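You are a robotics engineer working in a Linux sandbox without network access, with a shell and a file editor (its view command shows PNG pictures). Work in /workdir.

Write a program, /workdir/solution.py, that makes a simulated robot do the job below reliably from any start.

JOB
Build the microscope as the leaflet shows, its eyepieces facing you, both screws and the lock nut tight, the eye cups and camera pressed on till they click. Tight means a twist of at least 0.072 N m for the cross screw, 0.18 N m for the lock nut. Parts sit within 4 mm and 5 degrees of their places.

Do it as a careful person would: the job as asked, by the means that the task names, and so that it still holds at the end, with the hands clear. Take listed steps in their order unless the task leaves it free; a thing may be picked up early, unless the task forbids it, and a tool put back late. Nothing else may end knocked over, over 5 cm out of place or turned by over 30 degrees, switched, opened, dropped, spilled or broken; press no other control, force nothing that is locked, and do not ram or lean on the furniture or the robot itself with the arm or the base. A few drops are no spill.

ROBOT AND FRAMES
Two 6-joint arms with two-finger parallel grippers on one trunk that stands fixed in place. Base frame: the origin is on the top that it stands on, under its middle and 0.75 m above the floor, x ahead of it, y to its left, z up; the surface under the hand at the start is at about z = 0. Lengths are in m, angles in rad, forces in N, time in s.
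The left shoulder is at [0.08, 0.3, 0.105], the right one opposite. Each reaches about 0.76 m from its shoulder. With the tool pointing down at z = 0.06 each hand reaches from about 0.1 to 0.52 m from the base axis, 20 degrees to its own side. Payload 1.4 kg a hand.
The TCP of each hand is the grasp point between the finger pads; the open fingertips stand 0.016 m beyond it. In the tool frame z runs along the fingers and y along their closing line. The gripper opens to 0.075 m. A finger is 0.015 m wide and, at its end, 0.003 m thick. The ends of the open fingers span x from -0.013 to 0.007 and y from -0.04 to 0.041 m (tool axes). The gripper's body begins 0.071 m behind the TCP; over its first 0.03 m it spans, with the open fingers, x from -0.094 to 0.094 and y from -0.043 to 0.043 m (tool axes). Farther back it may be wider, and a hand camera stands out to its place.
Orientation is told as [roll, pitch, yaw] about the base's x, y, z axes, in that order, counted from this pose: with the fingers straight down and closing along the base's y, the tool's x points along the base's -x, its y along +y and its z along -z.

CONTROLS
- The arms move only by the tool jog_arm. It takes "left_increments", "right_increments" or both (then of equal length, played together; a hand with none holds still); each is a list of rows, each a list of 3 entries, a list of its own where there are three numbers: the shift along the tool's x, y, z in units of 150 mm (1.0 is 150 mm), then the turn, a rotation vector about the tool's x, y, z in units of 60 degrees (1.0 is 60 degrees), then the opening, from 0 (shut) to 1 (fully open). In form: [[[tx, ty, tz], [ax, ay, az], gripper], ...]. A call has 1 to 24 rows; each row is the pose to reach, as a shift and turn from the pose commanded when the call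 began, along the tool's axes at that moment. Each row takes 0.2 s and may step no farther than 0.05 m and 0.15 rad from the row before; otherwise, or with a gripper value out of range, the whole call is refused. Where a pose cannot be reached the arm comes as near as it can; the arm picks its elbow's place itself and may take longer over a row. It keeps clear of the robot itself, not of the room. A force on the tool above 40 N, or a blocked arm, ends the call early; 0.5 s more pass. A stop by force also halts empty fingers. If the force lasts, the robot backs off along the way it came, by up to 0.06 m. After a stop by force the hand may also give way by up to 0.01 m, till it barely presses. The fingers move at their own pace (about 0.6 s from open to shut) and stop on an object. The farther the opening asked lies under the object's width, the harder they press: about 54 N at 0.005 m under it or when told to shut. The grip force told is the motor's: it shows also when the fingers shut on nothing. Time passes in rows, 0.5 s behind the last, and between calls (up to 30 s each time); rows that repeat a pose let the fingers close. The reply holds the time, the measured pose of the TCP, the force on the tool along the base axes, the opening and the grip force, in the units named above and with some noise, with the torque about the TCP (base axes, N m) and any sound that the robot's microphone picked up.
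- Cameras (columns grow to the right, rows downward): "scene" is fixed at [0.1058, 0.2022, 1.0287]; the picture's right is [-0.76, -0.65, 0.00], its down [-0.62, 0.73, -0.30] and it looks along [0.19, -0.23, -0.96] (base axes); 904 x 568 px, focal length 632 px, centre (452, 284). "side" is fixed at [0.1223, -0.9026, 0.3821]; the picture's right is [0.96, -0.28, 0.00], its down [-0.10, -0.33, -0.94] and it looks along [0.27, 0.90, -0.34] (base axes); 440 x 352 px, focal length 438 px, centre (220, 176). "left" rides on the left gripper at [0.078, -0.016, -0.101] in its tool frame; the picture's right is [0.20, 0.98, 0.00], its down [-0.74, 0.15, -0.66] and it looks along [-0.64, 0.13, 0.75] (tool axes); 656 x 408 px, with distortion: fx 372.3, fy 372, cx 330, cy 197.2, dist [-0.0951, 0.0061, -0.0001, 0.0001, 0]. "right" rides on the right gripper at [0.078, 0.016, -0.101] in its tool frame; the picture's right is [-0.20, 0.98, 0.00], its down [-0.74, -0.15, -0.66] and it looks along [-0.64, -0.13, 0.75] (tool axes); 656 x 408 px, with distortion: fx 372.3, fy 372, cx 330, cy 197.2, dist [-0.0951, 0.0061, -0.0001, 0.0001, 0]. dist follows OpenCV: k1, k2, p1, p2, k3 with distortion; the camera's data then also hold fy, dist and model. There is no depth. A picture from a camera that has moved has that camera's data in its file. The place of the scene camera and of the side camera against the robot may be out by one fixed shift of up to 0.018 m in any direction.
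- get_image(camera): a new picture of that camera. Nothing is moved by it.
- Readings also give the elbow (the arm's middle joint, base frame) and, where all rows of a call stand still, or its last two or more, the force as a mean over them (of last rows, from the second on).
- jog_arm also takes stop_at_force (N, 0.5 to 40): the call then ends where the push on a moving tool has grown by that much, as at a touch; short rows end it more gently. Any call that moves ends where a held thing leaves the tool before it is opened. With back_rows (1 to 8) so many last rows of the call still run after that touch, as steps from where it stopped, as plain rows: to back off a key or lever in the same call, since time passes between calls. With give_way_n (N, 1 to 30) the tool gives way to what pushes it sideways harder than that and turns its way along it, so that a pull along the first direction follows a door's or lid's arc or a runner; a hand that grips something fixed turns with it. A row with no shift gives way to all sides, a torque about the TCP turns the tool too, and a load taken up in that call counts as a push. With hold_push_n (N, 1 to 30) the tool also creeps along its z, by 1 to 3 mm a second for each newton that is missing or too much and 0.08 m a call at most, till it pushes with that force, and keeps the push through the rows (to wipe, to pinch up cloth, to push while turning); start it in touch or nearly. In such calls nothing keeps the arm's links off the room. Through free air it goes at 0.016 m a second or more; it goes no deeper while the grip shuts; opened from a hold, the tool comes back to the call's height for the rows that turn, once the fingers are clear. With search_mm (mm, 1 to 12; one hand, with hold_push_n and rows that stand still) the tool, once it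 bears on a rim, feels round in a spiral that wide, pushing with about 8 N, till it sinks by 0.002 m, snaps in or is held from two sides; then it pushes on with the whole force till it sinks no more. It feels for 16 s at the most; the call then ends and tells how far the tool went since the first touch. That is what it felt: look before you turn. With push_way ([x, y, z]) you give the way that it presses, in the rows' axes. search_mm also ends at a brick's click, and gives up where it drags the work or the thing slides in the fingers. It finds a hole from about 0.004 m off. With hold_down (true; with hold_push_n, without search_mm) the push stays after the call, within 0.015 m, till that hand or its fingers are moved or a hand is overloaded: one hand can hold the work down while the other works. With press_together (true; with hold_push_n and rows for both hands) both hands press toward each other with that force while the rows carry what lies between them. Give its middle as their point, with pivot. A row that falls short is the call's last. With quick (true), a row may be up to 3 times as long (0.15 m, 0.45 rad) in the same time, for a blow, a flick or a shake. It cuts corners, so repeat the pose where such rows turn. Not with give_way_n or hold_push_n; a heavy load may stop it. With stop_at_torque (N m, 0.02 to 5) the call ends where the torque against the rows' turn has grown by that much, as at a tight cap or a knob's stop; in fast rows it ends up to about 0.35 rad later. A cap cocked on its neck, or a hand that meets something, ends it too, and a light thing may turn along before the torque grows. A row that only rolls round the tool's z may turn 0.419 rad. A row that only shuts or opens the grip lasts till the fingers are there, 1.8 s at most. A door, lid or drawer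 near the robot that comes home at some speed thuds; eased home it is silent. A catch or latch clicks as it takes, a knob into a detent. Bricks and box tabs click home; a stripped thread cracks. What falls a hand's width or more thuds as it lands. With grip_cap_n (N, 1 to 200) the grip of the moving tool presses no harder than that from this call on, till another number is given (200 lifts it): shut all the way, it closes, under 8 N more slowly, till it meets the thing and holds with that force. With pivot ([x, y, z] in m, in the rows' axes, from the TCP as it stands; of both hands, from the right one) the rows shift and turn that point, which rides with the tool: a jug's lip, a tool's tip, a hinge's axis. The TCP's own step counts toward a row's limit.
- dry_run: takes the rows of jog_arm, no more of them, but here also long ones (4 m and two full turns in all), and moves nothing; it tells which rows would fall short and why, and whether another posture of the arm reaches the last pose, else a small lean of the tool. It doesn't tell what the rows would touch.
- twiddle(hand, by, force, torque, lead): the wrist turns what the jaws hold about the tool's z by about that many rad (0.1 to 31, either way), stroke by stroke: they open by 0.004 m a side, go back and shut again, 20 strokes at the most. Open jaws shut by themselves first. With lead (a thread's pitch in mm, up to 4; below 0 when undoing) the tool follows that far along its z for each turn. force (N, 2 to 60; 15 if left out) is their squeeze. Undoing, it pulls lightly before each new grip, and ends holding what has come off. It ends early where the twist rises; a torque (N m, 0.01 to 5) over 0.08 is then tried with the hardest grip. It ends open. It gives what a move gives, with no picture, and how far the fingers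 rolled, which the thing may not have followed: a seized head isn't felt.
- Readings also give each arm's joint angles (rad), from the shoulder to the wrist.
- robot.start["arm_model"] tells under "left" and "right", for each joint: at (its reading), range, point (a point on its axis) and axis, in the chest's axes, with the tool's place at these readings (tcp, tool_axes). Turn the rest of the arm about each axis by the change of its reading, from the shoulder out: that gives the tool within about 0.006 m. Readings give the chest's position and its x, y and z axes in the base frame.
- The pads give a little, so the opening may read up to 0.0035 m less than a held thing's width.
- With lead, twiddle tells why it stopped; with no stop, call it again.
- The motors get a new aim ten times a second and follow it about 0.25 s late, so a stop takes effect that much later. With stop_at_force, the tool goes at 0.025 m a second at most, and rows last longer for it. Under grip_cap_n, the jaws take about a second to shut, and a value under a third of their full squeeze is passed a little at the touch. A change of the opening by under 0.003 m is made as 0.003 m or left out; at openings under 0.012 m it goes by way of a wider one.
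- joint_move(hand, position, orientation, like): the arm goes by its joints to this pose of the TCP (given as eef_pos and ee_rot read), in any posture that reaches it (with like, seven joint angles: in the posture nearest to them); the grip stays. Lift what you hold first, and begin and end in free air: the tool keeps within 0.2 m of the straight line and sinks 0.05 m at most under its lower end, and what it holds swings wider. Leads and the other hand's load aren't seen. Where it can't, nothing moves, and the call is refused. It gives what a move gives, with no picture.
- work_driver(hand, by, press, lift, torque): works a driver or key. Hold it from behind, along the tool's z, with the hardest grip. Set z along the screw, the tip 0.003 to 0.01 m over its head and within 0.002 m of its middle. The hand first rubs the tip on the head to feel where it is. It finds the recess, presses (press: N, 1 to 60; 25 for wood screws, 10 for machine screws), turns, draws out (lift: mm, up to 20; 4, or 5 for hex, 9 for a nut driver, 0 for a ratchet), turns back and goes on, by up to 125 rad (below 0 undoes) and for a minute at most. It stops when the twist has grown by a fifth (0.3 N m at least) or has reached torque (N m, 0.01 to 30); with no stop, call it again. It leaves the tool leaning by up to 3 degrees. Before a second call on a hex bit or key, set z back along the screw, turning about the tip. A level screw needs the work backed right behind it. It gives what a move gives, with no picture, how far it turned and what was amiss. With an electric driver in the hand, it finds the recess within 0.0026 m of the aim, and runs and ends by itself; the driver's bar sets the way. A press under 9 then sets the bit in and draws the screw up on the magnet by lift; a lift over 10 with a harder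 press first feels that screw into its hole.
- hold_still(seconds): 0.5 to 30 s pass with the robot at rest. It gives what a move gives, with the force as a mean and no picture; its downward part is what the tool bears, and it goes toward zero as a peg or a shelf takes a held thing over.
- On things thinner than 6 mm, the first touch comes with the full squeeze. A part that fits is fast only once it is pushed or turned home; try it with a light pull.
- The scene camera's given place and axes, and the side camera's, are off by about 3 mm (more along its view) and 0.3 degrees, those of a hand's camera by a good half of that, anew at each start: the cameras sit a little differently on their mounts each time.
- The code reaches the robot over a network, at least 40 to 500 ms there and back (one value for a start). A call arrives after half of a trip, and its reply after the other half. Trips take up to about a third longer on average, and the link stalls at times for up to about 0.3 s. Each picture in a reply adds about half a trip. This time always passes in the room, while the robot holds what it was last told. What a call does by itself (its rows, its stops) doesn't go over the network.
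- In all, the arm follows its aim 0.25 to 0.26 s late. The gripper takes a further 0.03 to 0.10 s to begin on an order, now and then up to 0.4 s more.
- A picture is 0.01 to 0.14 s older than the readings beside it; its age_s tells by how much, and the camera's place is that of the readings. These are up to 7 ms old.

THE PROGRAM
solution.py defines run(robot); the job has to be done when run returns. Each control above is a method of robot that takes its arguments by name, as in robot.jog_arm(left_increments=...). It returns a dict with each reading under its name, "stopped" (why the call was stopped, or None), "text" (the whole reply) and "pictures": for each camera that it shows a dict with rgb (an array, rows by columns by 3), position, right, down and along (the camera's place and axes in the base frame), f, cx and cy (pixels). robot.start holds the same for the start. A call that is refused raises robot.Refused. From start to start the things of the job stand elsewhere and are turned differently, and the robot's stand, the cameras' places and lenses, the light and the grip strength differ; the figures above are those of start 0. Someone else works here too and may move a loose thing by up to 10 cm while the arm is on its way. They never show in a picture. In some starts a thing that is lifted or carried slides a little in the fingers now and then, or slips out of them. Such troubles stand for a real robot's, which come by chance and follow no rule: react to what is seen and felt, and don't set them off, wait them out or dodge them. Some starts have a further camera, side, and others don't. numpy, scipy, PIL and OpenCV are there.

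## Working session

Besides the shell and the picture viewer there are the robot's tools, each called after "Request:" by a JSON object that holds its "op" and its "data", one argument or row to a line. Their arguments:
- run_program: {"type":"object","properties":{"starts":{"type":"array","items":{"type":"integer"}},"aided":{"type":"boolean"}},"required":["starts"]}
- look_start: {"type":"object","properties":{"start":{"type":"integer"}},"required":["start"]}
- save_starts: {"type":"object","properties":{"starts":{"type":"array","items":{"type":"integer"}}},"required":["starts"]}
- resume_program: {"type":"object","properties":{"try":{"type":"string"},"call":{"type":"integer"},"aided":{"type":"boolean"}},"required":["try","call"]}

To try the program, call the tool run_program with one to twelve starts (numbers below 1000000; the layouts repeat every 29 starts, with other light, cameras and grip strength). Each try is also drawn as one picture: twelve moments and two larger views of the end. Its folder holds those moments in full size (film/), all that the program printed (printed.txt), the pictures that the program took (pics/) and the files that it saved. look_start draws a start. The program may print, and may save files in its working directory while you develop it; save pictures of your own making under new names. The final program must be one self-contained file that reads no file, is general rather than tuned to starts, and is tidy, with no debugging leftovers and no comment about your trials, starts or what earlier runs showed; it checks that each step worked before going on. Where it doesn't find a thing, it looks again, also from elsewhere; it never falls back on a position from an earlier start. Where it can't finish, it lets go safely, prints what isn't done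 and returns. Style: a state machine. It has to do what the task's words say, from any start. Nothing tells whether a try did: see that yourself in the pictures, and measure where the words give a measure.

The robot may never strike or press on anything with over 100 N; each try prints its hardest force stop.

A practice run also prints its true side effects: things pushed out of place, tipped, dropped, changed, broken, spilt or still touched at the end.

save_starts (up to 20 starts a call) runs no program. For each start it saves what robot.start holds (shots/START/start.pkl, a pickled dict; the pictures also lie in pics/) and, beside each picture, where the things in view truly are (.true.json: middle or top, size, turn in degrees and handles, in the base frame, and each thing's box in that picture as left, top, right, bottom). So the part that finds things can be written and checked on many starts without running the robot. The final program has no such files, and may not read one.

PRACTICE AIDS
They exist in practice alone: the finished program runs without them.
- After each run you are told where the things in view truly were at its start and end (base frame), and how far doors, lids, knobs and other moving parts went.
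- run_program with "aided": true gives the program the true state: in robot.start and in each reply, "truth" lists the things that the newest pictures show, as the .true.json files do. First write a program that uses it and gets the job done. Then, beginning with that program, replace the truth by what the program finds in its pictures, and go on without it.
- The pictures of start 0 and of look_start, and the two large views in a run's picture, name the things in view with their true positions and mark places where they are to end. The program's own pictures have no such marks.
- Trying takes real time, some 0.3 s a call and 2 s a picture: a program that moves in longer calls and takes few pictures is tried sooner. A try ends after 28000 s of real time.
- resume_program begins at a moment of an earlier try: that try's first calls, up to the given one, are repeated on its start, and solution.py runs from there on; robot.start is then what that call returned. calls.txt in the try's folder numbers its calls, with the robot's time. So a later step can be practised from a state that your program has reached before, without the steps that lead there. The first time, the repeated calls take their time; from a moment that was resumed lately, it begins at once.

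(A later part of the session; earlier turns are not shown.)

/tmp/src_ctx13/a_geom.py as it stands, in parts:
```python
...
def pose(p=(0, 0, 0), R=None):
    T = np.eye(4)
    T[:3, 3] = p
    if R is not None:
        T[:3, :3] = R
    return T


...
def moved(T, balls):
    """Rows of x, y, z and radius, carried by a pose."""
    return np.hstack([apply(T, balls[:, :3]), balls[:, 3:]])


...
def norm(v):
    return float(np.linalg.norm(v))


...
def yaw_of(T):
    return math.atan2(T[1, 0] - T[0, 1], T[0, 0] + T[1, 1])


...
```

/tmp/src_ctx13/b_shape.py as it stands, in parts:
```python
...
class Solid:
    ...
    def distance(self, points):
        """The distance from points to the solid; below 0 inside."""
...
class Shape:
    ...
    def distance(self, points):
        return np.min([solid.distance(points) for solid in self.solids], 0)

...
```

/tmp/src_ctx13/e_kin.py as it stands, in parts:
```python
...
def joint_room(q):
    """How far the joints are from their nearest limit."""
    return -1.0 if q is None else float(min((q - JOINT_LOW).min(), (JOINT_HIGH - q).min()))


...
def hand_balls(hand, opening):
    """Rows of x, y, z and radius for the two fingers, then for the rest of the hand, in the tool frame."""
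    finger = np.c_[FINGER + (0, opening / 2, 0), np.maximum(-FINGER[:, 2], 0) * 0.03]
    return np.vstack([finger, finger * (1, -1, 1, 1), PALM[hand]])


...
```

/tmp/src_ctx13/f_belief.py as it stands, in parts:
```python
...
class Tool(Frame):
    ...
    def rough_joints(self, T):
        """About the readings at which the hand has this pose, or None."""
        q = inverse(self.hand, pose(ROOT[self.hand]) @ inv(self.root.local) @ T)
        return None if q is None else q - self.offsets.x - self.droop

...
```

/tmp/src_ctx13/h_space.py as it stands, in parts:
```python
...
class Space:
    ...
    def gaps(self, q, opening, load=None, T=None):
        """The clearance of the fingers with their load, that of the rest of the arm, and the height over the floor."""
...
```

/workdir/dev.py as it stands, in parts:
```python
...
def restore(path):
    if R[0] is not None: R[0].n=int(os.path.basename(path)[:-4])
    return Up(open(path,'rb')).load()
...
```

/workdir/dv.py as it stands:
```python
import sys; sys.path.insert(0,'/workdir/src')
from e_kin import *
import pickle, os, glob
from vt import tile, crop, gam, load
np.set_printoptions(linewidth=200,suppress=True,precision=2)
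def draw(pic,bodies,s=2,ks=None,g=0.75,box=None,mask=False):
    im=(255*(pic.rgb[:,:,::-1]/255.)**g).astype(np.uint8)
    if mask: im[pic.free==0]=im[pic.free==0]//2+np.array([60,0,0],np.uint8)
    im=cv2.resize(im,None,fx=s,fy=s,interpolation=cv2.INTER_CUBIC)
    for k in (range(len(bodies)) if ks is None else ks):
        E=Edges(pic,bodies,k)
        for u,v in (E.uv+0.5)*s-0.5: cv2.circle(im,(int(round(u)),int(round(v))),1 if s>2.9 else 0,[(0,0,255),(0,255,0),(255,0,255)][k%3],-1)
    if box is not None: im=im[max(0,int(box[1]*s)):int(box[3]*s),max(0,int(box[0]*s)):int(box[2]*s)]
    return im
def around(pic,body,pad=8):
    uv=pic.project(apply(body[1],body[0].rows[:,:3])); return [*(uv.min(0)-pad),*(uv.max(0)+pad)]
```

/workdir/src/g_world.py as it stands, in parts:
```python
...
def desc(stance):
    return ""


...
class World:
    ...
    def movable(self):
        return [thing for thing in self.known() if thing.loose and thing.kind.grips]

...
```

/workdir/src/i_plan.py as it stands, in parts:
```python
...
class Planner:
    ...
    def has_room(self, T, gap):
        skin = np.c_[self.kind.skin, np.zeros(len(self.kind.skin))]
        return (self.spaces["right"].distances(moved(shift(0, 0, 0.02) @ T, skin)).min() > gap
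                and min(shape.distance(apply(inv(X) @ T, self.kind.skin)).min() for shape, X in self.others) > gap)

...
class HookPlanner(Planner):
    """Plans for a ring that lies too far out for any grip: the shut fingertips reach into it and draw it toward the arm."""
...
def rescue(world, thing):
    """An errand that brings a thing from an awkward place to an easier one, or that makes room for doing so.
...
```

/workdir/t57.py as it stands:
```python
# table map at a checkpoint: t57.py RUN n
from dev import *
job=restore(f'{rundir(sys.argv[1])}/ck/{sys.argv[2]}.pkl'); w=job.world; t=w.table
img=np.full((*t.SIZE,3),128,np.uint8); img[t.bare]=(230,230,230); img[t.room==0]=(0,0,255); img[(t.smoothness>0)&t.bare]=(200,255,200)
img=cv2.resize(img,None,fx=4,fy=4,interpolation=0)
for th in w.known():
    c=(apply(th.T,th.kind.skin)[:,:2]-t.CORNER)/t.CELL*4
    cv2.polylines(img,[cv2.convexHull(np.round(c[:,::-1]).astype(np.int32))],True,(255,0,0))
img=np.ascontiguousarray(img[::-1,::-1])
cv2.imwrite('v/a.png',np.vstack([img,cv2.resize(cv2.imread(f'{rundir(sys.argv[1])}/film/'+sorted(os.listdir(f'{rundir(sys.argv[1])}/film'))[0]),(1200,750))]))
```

```bash
cd /workdir && python3 - <<'EOF'
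from dev import *
job=restore('off/ck/46.pkl'); w=job.world
t=max((t for t in w.movable() if t.kind is CUP),key=lambda t:norm(t.T[:2,3]-ROOT['right'][:2]))
print([ (x.T[:2,3].round(3),yaw_of(x.T)/DEG) for x in w.things[-2:]])
P=HookPlanner(w,t); T=t.T; hand='right'
for turn,lean,roll in itertools.product((0,-20,20,35),(48,56),(90,-90)):
    heading = rz(math.atan2(*(T[:3, 3] - ROOT[hand])[1::-1]) + turn * DEG)
    tool = pose(T[:3, 3]) @ heading @ mm(2, 0, 12) @ ry(-lean * DEG) @ DOWN @ rz(roll * DEG) @ mm(4, 0, -16)
    pull = -0.05 * heading[:3, 0]
    poses = [pose(pull * s + UP * z) @ tool for s, z in ((0, STANDOFFS[0]), (0, 0), (1, 0))]
    sp=P.spaces[hand]; o=[]
    for X in poses:
        q=sp.tool.rough_joints(X); o.append('-' if joint_room(q)<0.04 else '%.0f/%.0f'%tuple(np.array(sp.gaps(q,0,T=X)[:2])*1e3))
    print(turn,lean,roll,o,P.has_room(pose(pull)@T,.003),P.has_room(pose(pull/2)@T,.003))
EOF
python3 t57.py 63_46 74 >/dev/null 2>&1; ls -la v/*.png | head; cat t57.py | tail -3 | cut -c1-200
```

```text
[(array([ 0.54, -0.49]), -0.814339910346972), (array([0.53, 0.28]), -0.5877450903367116)]
0 48 90 ['-', '-', '-2/-55'] True True
0 48 -90 ['-', '-', '-2/-63'] True True
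0 56 90 ['-0/-55', '4/-43', '-1/-51'] True True
0 56 -90 ['-1/-70', '5/-60', '-2/-66'] True True
-20 48 90 ['-', '3/-60', '-3/-59'] False True
-20 48 -90 ['-', '-', '-2/-56'] False True
-20 56 90 ['-2/-64', '0/-59', '-3/-67'] False True
-20 56 -90 ['-', '-', '-2/-55'] False True
20 48 90 ['-', '-', '10/-18'] True True
20 48 -90 ['-', '-1/-55', '-2/-53'] True True
20 56 90 ['-', '-', '10/-21'] True True
20 56 -90 ['-3/-57', '1/-50', '-2/-54'] True True
35 48 90 ['-', '-', '-'] True True
35 48 -90 ['-', '-', '-'] True True
35 56 90 ['-', '-', '-'] True True
35 56 -90 ['-', '-', '-'] True True
-rw-r--r-- 1 agent agent  963431 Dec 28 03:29 v/a.png
-rw-r--r-- 1 agent agent 1557506 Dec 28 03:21 v/b.png
-rw-r--r-- 1 agent agent  342463 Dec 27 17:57 v/c.png
-rw-r--r-- 1 agent agent 3372267 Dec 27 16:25 v/l1.png
-rw-r--r-- 1 agent agent 1368045 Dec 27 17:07 v/l1s.png
-rw-r--r-- 1 agent agent 3369768 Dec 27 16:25 v/l2.png
-rw-r--r-- 1 agent agent 1367657 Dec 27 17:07 v/l2s.png
-rw-r--r-- 1 agent agent 3343049 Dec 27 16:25 v/l3.png
-rw-r--r-- 1 agent agent 1359735 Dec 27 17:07 v/l3s.png
-rw-r--r-- 1 agent agent 1674099 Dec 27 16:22 v/leaf0.png
    cv2.polylines(img,[cv2.convexHull(np.round(c[:,::-1]).astype(np.int32))],True,(255,0,0))
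img=np.ascontiguousarray(img[::-1,::-1])
cv2.imwrite('v/a.png',np.vstack([img,cv2.resize(cv2.imread(f'{rundir(sys.argv[1])}/film/'+sorted(os.listdir(f'{rundir(sys.argv[1])}/film'))[0]),(1200,750))]))
```

Request:
{"op": "look_start", "data": {
  "start": 17
}}

```text
time_s: 0.0
left_eef_pos: [0.3985, 0.2974, 0.1313]
left_ee_rot: [-0.004, -0.002, 0.002]
left_wrist_force: [-1.1, 0.3, -0.4]
left_wrist_torque: [0.0, 0.0, -0.02]
left_gripper_width: 0.0749
left_grip_force: 0.2
left_joint angles: [0.005, 0.435, 0.0, 1.267, 1.436, 1.567, 0.007]
left_elbow: [0.1911, 0.2991, 0.3439]
right_eef_pos: [0.1583, -0.5388, 0.1311]
right_ee_rot: [-0.005, 0.005, 0.0]
right_wrist_force: [-0.6, -0.1, -0.6]
right_wrist_torque: [-0.01, -0.02, 0.04]
right_gripper_width: 0.0749
right_grip_force: 0.0
right_joint angles: [-1.03, 0.021, 0.0, 1.782, 1.337, 1.578, -1.028]
right_elbow: [0.0728, -0.3219, 0.3691]
chest position: [-0.0002, 0.0, 0.105]
chest axes: [[1.0, 0.0, 0.0], [0.0, 1.0, 0.0], [0.0, 0.0, 1.0]]
pictures: runs/067_start17/pics/000_scene.png, runs/067_start17/pics/000_right.png, runs/067_start17/pics/000_left.png, runs/067_start17/pics/000_side.png
```

View /workdir/runs/067_start17/pics/000_scene.png

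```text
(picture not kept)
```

```bash
cd /workdir && cat > t82.py <<'EOF'
from dev import *
job=restore('runs/063_start46/ck/74.pkl'); w=job.world
t=max((t for t in w.movable() if t.kind is CUP),key=lambda t:norm(t.T[:2,3]-ROOT['right'][:2]))
P=HookPlanner(w,t,w.movable()); T=t.T; hand='right'
for turn,lean,roll in itertools.product((0,10,20),(52,56),(90,-90)):
    heading = rz(math.atan2(*(T[:3, 3] - ROOT[hand])[1::-1]) + turn * DEG)
    tool = pose(T[:3, 3]) @ heading @ mm(2, 0, 12) @ ry(-lean * DEG) @ DOWN @ rz(roll * DEG) @ mm(4, 0, -16)
    pull = -0.05 * heading[:3, 0]
    poses = [pose(pull * s + UP * z) @ tool for s, z in ((0, STANDOFFS[0]), (0, 0), (1, 0),(1,.04))]
    sp=P.spaces[hand]; o=[]
    for X in poses:
        q=sp.tool.rough_joints(X); o.append('-' if joint_room(q)<0.04 else '%.0f/%.0f'%tuple(np.array(sp.gaps(q,0,T=X)[:2])*1e3))
    print(turn,lean,roll,o,P.has_room(pose(pull)@T,.003),P.has_room(pose(pull/2)@T,.003))
print([desc(s) for s in P.all_picks]); e=rescue(w,t); print(e and (e.thing.kind.name,desc(e.pick)))
EOF
python3 t82.py
```

```text
0 52 90 ['1/-11', '4/-8', '-1/3', '-1/23'] True True
0 52 -90 ['-2/-10', '5/-24', '-2/-9', '-2/3'] True True
0 56 90 ['-0/-10', '4/-9', '-1/4', '-0/24'] True True
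0 56 -90 ['-1/-10', '5/-24', '-2/-10', '-2/3'] True True
10 52 90 ['-', '-', '1/20', '9/30'] True True
10 52 -90 ['-2/-11', '2/-11', '-3/1', '-1/21'] True True
10 56 90 ['11/7', '5/-13', '0/14', '8/30'] True True
10 56 -90 ['-2/-9', '3/-11', '-1/4', '-1/24'] True True
20 52 90 ['-', '-', '10/20', '20/30'] True True
20 52 -90 ['-2/-4', '-0/-11', '-1/17', '7/30'] True True
20 56 90 ['-', '-', '10/14', '20/30'] True True
20 56 -90 ['-3/-1', '1/-11', '-2/14', '6/30'] True True
[]
None
```

```bash
cd /workdir && cat > t82.py <<'EOF'
from dev import *
job=restore('runs/063_start46/ck/74.pkl'); w=job.world
t=max((t for t in w.movable() if t.kind is CUP),key=lambda t:norm(t.T[:2,3]-ROOT['right'][:2]))
P=HookPlanner(w,t,w.movable()); T=t.T; hand='right'; out=[]; print(T[:3,3].round(4),w.things[-2].T[:3,3].round(4))
for turn,lean,roll,ahead in itertools.product(range(-10,36,5),range(40,72,4),range(-135,136,15),(-4,2)):
    heading = rz(math.atan2(*(T[:3, 3] - ROOT[hand])[1::-1]) + turn * DEG)
    tool = pose(T[:3, 3]) @ heading @ mm(ahead, 0, 12) @ ry(-lean * DEG) @ DOWN @ rz(roll * DEG) @ mm(0, 0, -16)
    pull = -0.04 * heading[:3, 0]
    poses = [pose(pull * s + UP * z) @ tool for s, z in ((0.3, .02), (0, 0), (.5, 0),(1,0))]
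    sp=P.spaces[hand]; o=[]
    for X in poses:
        q=sp.tool.rough_joints(X); o.append((-1,-1) if joint_room(q)<0.04 else sp.gaps(q,0,T=X)[:2])
    o=np.array(o); 
    if o.min()>-1:
        b=moved(inv(T)@tool,hand_balls(hand,0)); out.append((o.min(),turn,lean,roll,ahead,(o*1e3).round().astype(int).tolist(),'ring %.1f'%((t.shape.distance(b[:,:3])-b[:,3]).min()*1e3)))
for o in sorted(out,key=lambda o:-o[0])[:10]: print(*o[1:])
EOF
python3 t82.py
```

```text
[ 0.61 -0.75  0.  ] [ 0.53 -0.49  0.  ]
20 60 75 -4 [[22, 29], [8, 9], [8, 9], [8, 9]] ring -1.5
20 60 90 -4 [[21, 27], [9, 7], [9, 7], [9, 7]] ring -1.5
20 64 60 -4 [[16, 27], [7, 7], [7, 7], [7, 7]] ring -1.2
20 60 90 2 [[21, 26], [9, 6], [9, 7], [9, 7]] ring -1.4
20 64 60 2 [[16, 23], [7, 4], [7, 7], [7, 7]] ring -1.4
20 64 45 -4 [[12, 23], [6, 3], [6, 6], [6, 6]] ring -1.2
15 60 90 -4 [[14, 22], [9, 3], [9, 7], [9, 7]] ring -1.5
20 64 75 -4 [[21, 23], [8, 3], [8, 3], [8, 3]] ring -1.5
20 64 75 2 [[21, 23], [8, 3], [8, 3], [8, 3]] ring -1.5
15 60 60 -4 [[12, 21], [7, 2], [7, 14], [7, 14]] ring -1.1
```

```bash
cd /workdir; wc -l src/*.py; ls runs | tail -12
```

```text
   129 src/a_geom.py
   187 src/b_shape.py
   208 src/c_parts.py
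   216 src/d_picture.py
   127 src/e_kin.py
   184 src/f_belief.py
   280 src/g_world.py
   266 src/h_find.py
   138 src/h_space.py
   391 src/i_plan.py
   162 src/j_arm.py
   312 src/k_hands.py
   239 src/l_fit.py
   152 src/m_turn.py
    86 src/n_base.py
   252 src/o_job.py
  3329 total
065_start45
065_start48
065_start51
066_start14
066_start15
066_start19
066_start24
066_start29
066_start34
066_start45
066_start51
067_start17
```

```bash
cd /workdir; cat src/i_plan.py
```

```text
from h_space import *
# ---------------------------------------------------------------------------------------------
# Choosing grips, and places on the table to change them.

STANDOFFS = (40 * MM, 55 * MM, 70 * MM)
BODY_GAP, JOINT_GAP = 4 * MM, 0.07
EASY_PLACE = np.array([0.35, -0.3, 0])
LOW_POINTS = np.array([(x * MM, y * MM, z * MM, 1) for x, z in ((7, 16), (-6, 16), (-94, -59), (90, -100)) for y in (3, -3)]).T


class Stance:
    """A hand at a part: the part's pose, the grip, the way and length by which the open hand comes and goes, and its poses."""

    def __init__(self, hand, T, grip, way, standoff, opening, poses, cost):
        self.hand, self.T, self.grip, self.way, self.standoff, self.opening, self.poses = hand, T, grip, way, standoff, opening, poses
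        self.cost = cost + grip.cost + 0.15 * (hand == "left")

    def against(self, thing):
        """The same stance, taken as a grip on this thing in its present pose."""
        stance = copy.copy(self)
        stance.grip, stance.T = self.grip.shifted(inv(thing.T) @ self.T @ self.grip.T), thing.T
        return stance


def cheapest(options):
    return sorted(filter(None, options), key=lambda option: option.cost)


def is_sound(kind, grip):
    """Whether nothing but the pads meets the part."""
    balls = moved(grip.T, hand_balls("right", grip.width + 2.5 * MM))
    d = kind.shape.distance(balls[:, :3]) - balls[:, 3] * (balls[:, 3] > 5 * MM)
    return d.min() > 0 and d[2 * len(FINGER):].min() > BODY_GAP


@functools.lru_cache(None)
def sound_grips(kind):
    return [grip for grip in kind.grips if is_sound(kind, grip)]


@functools.lru_cache(None)
def table_grips(kind):
    """The sound grips in which the hand keeps off the table that the part rests on."""
    def keeps_off(T, width):
        balls = moved(T, hand_balls("right", width + 7 * MM))
        heights = balls[:, 2] - balls[:, 3]
        return heights.min() > kind.gap and heights[2 * len(FINGER):].min() > BODY_GAP + 0.5 * MM
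    return [grip for grip in sound_grips(kind) if any(keeps_off(kind.rests[0] @ turn @ grip.T, grip.width) for turn in kind.turns)]


def skewed(grip):
    turns = [np.array([x, 0, z]) * DEG for x in (-12, -6, 0, 6, 12) for z in (-12, -6, 0, 6, 12) if 0 < math.hypot(x, z) < 14]
    return [grip.shifted(grip.T @ about(grip.spot, nudge(np.r_[0, 0, 0, turn])), squared=grip, cost=grip.cost + 3 * norm(turn)) for turn in turns]


@functools.lru_cache(None)
def tip_grips(kind):
    """Finely graded grips that hold a part near its top or its edge, with the very ends of the fingers, some of them askew."""
    grips = []
    for grip in sound_grips(kind):
        pad, axis = apply(grip.T, grip.spot + (0, grip.width / 2, 0)), grip.axis if kind.folds else np.eye(4)
        along = np.cross(grip.T[:3, 1], UP) * 12 * MM
        rises = [0.0] + [z for z in (3 * MM, 6 * MM) if kind.shape.distance((pad + UP * (z + 3 * MM))[None])[0] < 1 * MM][-1:]
        if axis is None:
            moves = [pose(along * s) for s in (0, 1, -1) if not s or kind.shape.distance((pad + 1.3 * s * along)[None])[0] < 1 * MM]
        else:
            moves = [axis @ rz(angle * DEG) @ inv(axis) for angle in (-10, 0, 10)]
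        for rise, move, lean, depth in itertools.product(rises, moves, (-3, 0, 3) if grip.lean < 30 else (-2, 0, 2), (13 * MM, 15.5 * MM)):
            spot = np.array([grip.spot[0], 0, max(depth, grip.spot[2])])
            grips.append(grip.shifted(shift(0, 0, rise) @ move @ grip.T @ pose(grip.spot) @ ry(lean * DEG) @ pose(-spot),
                                      spot=spot, cost=grip.cost + 100 * (depth - 13 * MM)))
            if not grip.squash and not lean and depth < 15 * MM and norm(move - np.eye(4)) < 1e-9:
                grips += skewed(grips[-1])
    return grips


class Planner:
    """Plans the handling of one thing. The things in ignored count as taken away, the bodies in added as standing there too."""

    BODY_GAP, ARRIVAL_GAP, LENIENCE = BODY_GAP, 7 * MM, 0.0

    def __init__(self, world, thing, ignored=(), added=()):
        self.world, self.thing, self.kind = world, thing, thing.kind
        self.others = [(t.shape, t.T) for t in world.known() if t is not thing and t not in ignored] + list(added)
        self.spaces = {hand: Space(world, hand, self.others, True, 0.0, self.LENIENCE) for hand in HANDS}
        self.grips = sound_grips(self.kind)

    def strain(self, hand, T):
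        """What a tool pose costs the joints; infinite where they don't reach it."""
        q = self.world.tools[hand].rough_joints(T)
        room = joint_room(q)
        if room < JOINT_GAP or self.world.refuses(hand, q):
            return math.inf
        return 0.03 / room + 0.1 * abs(q[4]) + 0.05 * abs(q[5]) + 0.2 * max(1.1 - q[2], 0)

    def near(self, hand, T):
        return norm(apply(T, self.kind.shape.centre) - ROOT[hand]) < 0.76 + self.kind.shape.radius

    def crowding(self, hand, poses, opening, margin=-math.inf):
        """What the nearness of things costs along these tool poses; infinite where the hand meets one."""
        space, worst = self.spaces[hand], 0.0
        for T in poses:
            q = space.tool.rough_joints(T)
            if joint_room(q) < JOINT_GAP - 0.03:
                return math.inf
            finger, body, _ = space.gaps(q, opening, T=T)
            if finger < max(self.kind.gap, margin) or body < max(self.BODY_GAP, margin):
                return math.inf
            worst = max(worst, 0.3 * MM / (finger - self.kind.gap + 0.8 * MM) + 3 * MM / body)
        return worst

    def allows(self, stance, poses):
        """Whether the open hand of a stance reaches these tool poses and has room there."""
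        return all(self.strain(stance.hand, T) < math.inf for T in poses) and self.crowding(stance.hand, poses, stance.opening) < math.inf

    def reaches(self, hand, T, grip, rise):
        """The part's like poses in which a hand reaches a grip over the table, with the strain; the easiest first."""
        poses = T @ np.array(self.kind.turns)
        tips = (poses @ grip.T)[:, 2] @ (LOW_POINTS + np.outer((0, grip.width / 2, 0, 0), np.sign(LOW_POINTS[1])))
        found = []
        for P in poses[tips.min(1) > self.kind.gap - 0.5 * MM]:
            strain = self.strain(hand, P @ grip.T)
            if strain < math.inf:
                found.append((strain + self.strain(hand, pose(rise) @ P @ grip.T), P))
        return sorted((option for option in found if option[0] < math.inf), key=lambda option: option[0])

    def stance(self, hand, T, grip, rise, options=None):
        """The best way to stand at the part in pose T, from where it can be raised by the vector rise."""
        for strain, P in options or self.reaches(hand, T, grip, rise):
            tool = P @ grip.T
            lifted = [pose(rise * s) @ tool for s in np.linspace(0, 1, int(norm(rise) / 0.02) + 2)]
            cost = self.crowding(hand, lifted, grip.width)
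            for gape in (16 * MM, 7 * MM) if cost < math.inf else ():
                opening = min(grip.width + gape, 75 * MM)
                for way in (-tool[:3, 2], unit(UP - tool[:3, 2]), UP):
                    standoff, poses, coming = self.approach(hand, P, tool, way, opening)
                    if coming < math.inf:
                        return Stance(hand, P, grip, way, standoff, opening, lifted + poses, strain / 2 + max(cost, coming) + 2 * MM / gape)
        return None

    def approach(self, hand, P, tool, way, opening):
        """The length, poses and cost of a straight way from the part to where the open hand has room to arrive."""
        def gap(X):
            balls = moved(inv(P) @ X, hand_balls(hand, opening))
            return (self.kind.shape.distance(balls[:, :3]) - balls[:, 3]).min()

        for standoff in STANDOFFS:
            poses = [pose(way * standoff * s) @ tool for s in (0, 0.3, 0.6, 1)]
            if gap(poses[-1]) > 11 * MM:
                cost = self.crowding(hand, poses, opening) if all(gap(X) > 1.5 * MM for X in poses[:-1]) else math.inf
                if cost == math.inf or self.crowding(hand, poses[-1:], opening, self.ARRIVAL_GAP) < math.inf:
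                    return standoff, poses, cost
        return 0.0, [], math.inf

    def picks(self, hand, T, grips, most, rise=UP * HOVER):
        """Up to so many stances from which the part in pose T can be lifted, the best first."""
        found = []
        reached = [(grip, self.reaches(hand, T, grip, rise)) for grip in grips if self.near(hand, T)]
        for grip, options in sorted((r for r in reached if r[1]), key=lambda r: r[0].cost + r[1][0][0] / 2):
            found += filter(None, [self.stance(hand, T, grip, rise, options)])
            if len(found) == most:
                break
        return cheapest(found)

    def all_picks(self):
        return cheapest(s for hand in HANDS for s in self.picks(hand, self.thing.T, self.grips, 8, self.thing.rise))

    def in_place(self):
        """The stances at a part that is only to be turned or pressed where it sits."""
        return cheapest(s for hand in HANDS for s in self.picks(hand, self.thing.T, self.grips, 16, UP * MM))

    def blindness(self, stance, step):
        """How unsure the hand's camera leaves the end of a part that hangs over its seat."""
        T = stance.T @ shift(0, 0, step.depth - step.short + 4 * MM)
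        tool, picture = T @ stance.grip.T, self.world.blank(stance.hand, stance.grip.width)
        back = inv(tool @ MOUNT[stance.hand])
        bodies = [(self.kind.shape, T)] + [(t.shape, t.T) for t in self.world.built()]
        seen, firmness = [(shape, back @ X) for shape, X in bodies], np.zeros((2, 6, 6))
        for k, (shape, X) in enumerate(seen):
            if picture.may_show(apply(X, shape.centre), shape.radius):
                edges = Edges(picture, seen, k)
                J = edges.jacobian(picture, X) @ adjoint(inv(bodies[k][1]) @ T)
                firmness[min(k, 1)] += (J.T * edges.weight * edges.plain) @ J * 0.2
        A = adjoint(inv(T) @ tool)
        priors = [A @ spread(metres, degrees) @ A.T for metres, degrees in ((1 * MM, 2), (2 * MM, 0.5))]
        doubt = sum(np.linalg.inv(np.linalg.inv(P) + H) for P, H in zip(priors, firmness))
        return math.sqrt(doubt[0, 0] + doubt[1, 1])

    def fittings(self, hand, seat, step, grips):
        """The stances at which the part can be brought home to its seat, the best first."""
        rise = seat[:3, 2] * (step.depth - step.short + HOVER)
        found = list(filter(None, [self.stance(hand, seat @ shift(0, 0, step.short), grip, rise) for grip in grips if self.near(hand, seat)]))
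        for stance in found:
            stance.blind = self.blindness(stance, step)
            sight = unit((stance.grip.T @ MOUNT[hand])[:3, 3] - UP * step.depth)
            stance.cost += stance.blind / MM + 3 * max(0.4 - sight[2], 0)
        return cheapest(found)

    def spots(self, near):
        """Free places on the table, the nearest to a point and the roomiest first."""
        size = min(self.kind.shape.high[:2] - self.kind.shape.centre[:2])
        points = self.world.table.clear_points(size + 0.015)
        away = np.min([np.linalg.norm(points[:, :2] - root[:2], axis=1) for root in ROOT.values()], 0)
        points = points[(away > 0.17) & (away < 0.57)]
        balls = np.c_[points[:, :2], np.full(len(points), 0.08), np.zeros(len(points))]
        room = np.full(len(points), 0.09)
        for shape, T in self.others + ROBOT:
            for z in (0.004, 0.03):
                balls[:, 2] = z
                room = np.minimum(room, shape.distance(apply(inv(T), balls[:, :3])) + (0.0 if shape.high[2] > 0.03 else 0.01))
        order = np.argsort(np.linalg.norm(points[:, :2] - near[:2], axis=1) - 3 * room)
        spots = []
        for p in points[order[room[order] > size + 0.02]]:
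            if all(norm(p - other) > 0.035 for other in spots):
                spots.append(p)
        return spots

    def rests(self, spot):
        """The poses in which the part can stand on a spot with room round it."""
        count = 12 // (self.kind.folds or (1 if self.kind.rests[0][2, 2] < 0.9 else 12))
        centre = self.kind.shape.centre * (1, 1, 0)
        poses = [pose(spot) @ rz(k * math.pi / 6) @ self.kind.rests[0] @ pose(-centre) for k in range(count)]
        return [T for T in poses if self.has_room(T, 0.012)]

    def has_room(self, T, gap):
        skin = np.c_[self.kind.skin, np.zeros(len(self.kind.skin))]
        return (self.spaces["right"].distances(moved(shift(0, 0, 0.02) @ T, skin)).min() > gap
                and min(shape.distance(apply(inv(X) @ T, self.kind.skin)).min() for shape, X in self.others) > gap)

    def transfer(self, picks, spots, grips=None):
        """An errand that sets the part down on a spot from where it can be taken in its turn, in one of each hand's given grips."""
        future = Planner(self.world, self.thing, added=self.world.coming(self.kind))
        grips = grips or dict.fromkeys(HANDS, self.grips)
        for spot in spots[:120] if picks else ():
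            found = []
            for T in future.rests(spot):
                later = next((stance for hand in HANDS for stance in future.picks(hand, T, grips[hand], 1)), None)
                puts = ((pick, self.stance(pick.hand, T, pick.grip.held, UP * HOVER)) for pick in picks if later)
                pick, put = next((pair for pair in puts if pair[1]), (None, None))
                if put:
                    found.append(Errand(self.thing, pick, put, False, later.cost))
            if found:
                return cheapest(found)[0]
        return None


class TightPlanner(Planner):
    """Plans for a thing that no ordinary grip gets at, with little room to spare."""

    BODY_GAP, ARRIVAL_GAP, LENIENCE = 1.5 * MM, 2 * MM, 5.5 * MM

    def all_picks(self):
        T, rise = self.thing.T, self.thing.rise
        options = [(self.crowding(hand, [P @ grip.T], grip.width + 7 * MM) + grip.cost + strain / 4, hand, grip, (strain, P))
                   for hand in HANDS if self.near(hand, T) for grip in tip_grips(self.kind) for strain, P in self.reaches(hand, T, grip, rise)]
        stances = (self.stance(hand, T, grip, rise, [option]) for cost, hand, grip, option in sorted(options, key=lambda option: option[0])
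                   if cost < math.inf and is_sound(self.kind, grip.held))
        return cheapest(itertools.islice(filter(None, stances), 12))


class HookPlanner(Planner):
    """Plans for a ring that lies too far out for any grip: the shut fingertips reach into it and draw it toward the arm."""

    def all_picks(self):
        T, stances = self.thing.T, []
        for hand, turn, lean, roll in itertools.product(HANDS, (0, -20, 20), (48, 52, 56), (90, -90)) if self.kind is CUP and T[2, 2] > 0.9 else ():
            heading = rz(math.atan2(*(T[:3, 3] - ROOT[hand])[1::-1]) + turn * DEG)
            tool = pose(T[:3, 3]) @ heading @ mm(2, 0, 12) @ ry(-lean * DEG) @ DOWN @ rz(roll * DEG) @ mm(4, 0, -16)
            pull = -0.05 * heading[:3, 0]
            poses = [pose(pull * s + UP * z) @ tool for s, z in ((0, STANDOFFS[0]), (0, 0), (0.5, 0), (1, 0), (1, STANDOFFS[0]))]
            cost = sum(self.strain(hand, X) for X in poses[:2]) + self.crowding(hand, poses, 0.0)
            if cost < math.inf and all(self.has_room(pose(pull * s) @ T, 3 * MM) for s in (0.5, 1.1)):
                stances.append(Stance(hand, T, self.grips[0].shifted(inv(T) @ tool, width=0.0, pull=pull), UP, STANDOFFS[0], 0.0, poses, cost))
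        return cheapest(stances)

    def transfer(self, picks, spots, grips=None):
        return next((Errand(self.thing, pick, pick, False) for pick in picks), None)


class Errand:
    """A thing to pick up, and the stance in which it is fitted or else set down."""

    def __init__(self, thing, pick, goal, fits, cost=0.0):
        self.thing, self.pick, self.goal, self.fits, self.cost = thing, pick, goal, fits, pick.cost + goal.cost + cost


class Fetching:
    """Chooses the next errand for a step: the fitting itself, a change of grip, or clearing something away."""

    def __init__(self, world, step, carrier):
        self.world, self.step, self.seat = world, step, carrier.T @ step.seat
        self.loose = world.movable()
        self.planners = [Planner(world, thing) for thing in self.loose if thing.kind is step.kind]

    def fittings(self, planner):
        return cheapest(s for hand in HANDS for s in planner.fittings(hand, self.seat, self.step, table_grips(planner.kind)))

    def direct(self, planner, fittings):
        goals = {(s.hand, s.grip): s for s in fittings}
        return cheapest(Errand(planner.thing, pick, goals[hand, pick.grip], True) for hand in HANDS
                        for pick in planner.picks(hand, planner.thing.T, [s.grip for s in fittings if s.hand == hand], 6, planner.thing.rise))

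    def regrip(self, planner, onward):
        spots = planner.spots((planner.thing.T[:3, 3] + self.world.base.T[:3, 3]) / 2)
        return cheapest([planner.transfer(planner.all_picks, spots, {hand: [s.grip for s in onward if s.hand == hand] for hand in HANDS})])

    def errand(self, choosy):
        """A choosy search changes the grip where that gives a clearly better fitting."""
        fittings = [self.fittings(planner) for planner in self.planners]
        if not any(fittings):
            return clearing(self.world, self.fittings(Planner(self.world, self.planners[0].thing, self.loose)))
        for slack in (0.6, math.inf) if choosy else (math.inf,):
            for way in (self.direct, self.regrip):
                found = cheapest(errand for planner, options in zip(self.planners, fittings) if options
                                 for errand in way(planner, [s for s in options if s.cost < options[0].cost + slack]))
                if found:
                    return found[0]
        return next(filter(None, (rescue(self.world, planner.thing) for planner in self.planners)), None)


def stays_in_reach(world, thing):
    """Whether a hand will still get at a thing when the microscope has been built up to it."""
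    planner = Planner(world, thing, world.movable(), world.coming(thing.kind))
    return any(planner.picks(hand, thing.T, planner.grips, 1) for hand in HANDS)


def rescue(world, thing):
    """An errand that brings a thing from an awkward place to an easier one, or that makes room for doing so.

    The best place is one where the right hand can take it from straight above."""
    upright = {"right": [grip for grip in sound_grips(thing.kind) if (thing.kind.rests[0] @ grip.T)[2, 2] < -0.98], "left": []}
    for method in (Planner, TightPlanner, HookPlanner):
        planner = method(world, thing)
        spots = [p for p in planner.spots((thing.T[:3, 3] + EASY_PLACE) / 2) if norm(p - thing.T[:3, 3]) > 0.05]
        errand = (planner.transfer(planner.all_picks, spots, upright) or planner.transfer(planner.all_picks, spots)
                  or clearing(world, method(world, thing, world.movable()).all_picks, [thing]))
        if errand:
            return errand
    return None


def turning_stance(world, thing, angle):
    """A stance from which a part can be turned in its seat: at the part itself, or at an eye cup on it."""
    riders = [t for t in world.built() if t.parent is thing]
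    later = Planner(world, thing, riders)
    for handle in [t for t in riders if t.kind is CUP] + [thing]:
        for stance in Planner(world, handle).in_place():
            stance = stance.against(thing)
            poses = [thing.T @ rz(angle * s) @ inv(thing.T) @ X for s in (0.5, 1.1) for X in stance.poses[-4::3]]
            if (handle is thing or abs(stance.grip.T[0, 1]) > 0.8) and later.allows(stance, poses):
                return stance
    return None


def clearing(world, stances, kept=(), depth=2):
    """An errand that takes a part out of the way of one of these stances."""
    options = []
    for stance in stances:
        tool = world.tools[stance.hand]
        balls = np.vstack([tool.balls(tool.rough_joints(T), stance.opening) for T in stance.poses])
        things = [t for t in world.movable() if t not in kept and touches(t, balls, BODY_GAP)]
        if things:
            options.append((len(things) + 0.5 * stance.cost, things, balls))
    for _, things, balls in sorted(options, key=lambda option: option[0])[:4]:
        errand = removal(world, things, balls, kept, depth)
        if errand:
            return errand
    return None


def touches(thing, balls, gap):
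    return (thing.shape.distance(apply(inv(thing.T), balls[:, :3])) - balls[:, 3]).min() < gap


def removal(world, things, balls, kept=(), depth=2):
    """An errand that moves one of these things to where it is clear of the balls, or that makes room for doing so."""
    for thing in things:
        planner, size = Planner(world, thing), thing.shape.radius + 0.02
        low = np.vstack([balls[balls[:, 2] - balls[:, 3] < thing.shape.high[2] + 0.02][::5], (*world.base.T[:3, 3], 0.15)])
        spots = [p for p in planner.spots(thing.T[:3, 3]) if (np.linalg.norm(low[:, :2] - p[:2], axis=1) - low[:, 3]).min() > size]
        errand = planner.transfer(planner.all_picks, spots)
        if errand:
            return errand
    for thing in things if depth else ():
        errand = clearing(world, Planner(world, thing, world.movable()).all_picks, [*kept, thing], depth - 1)
        if errand:
            return errand
    return None
```

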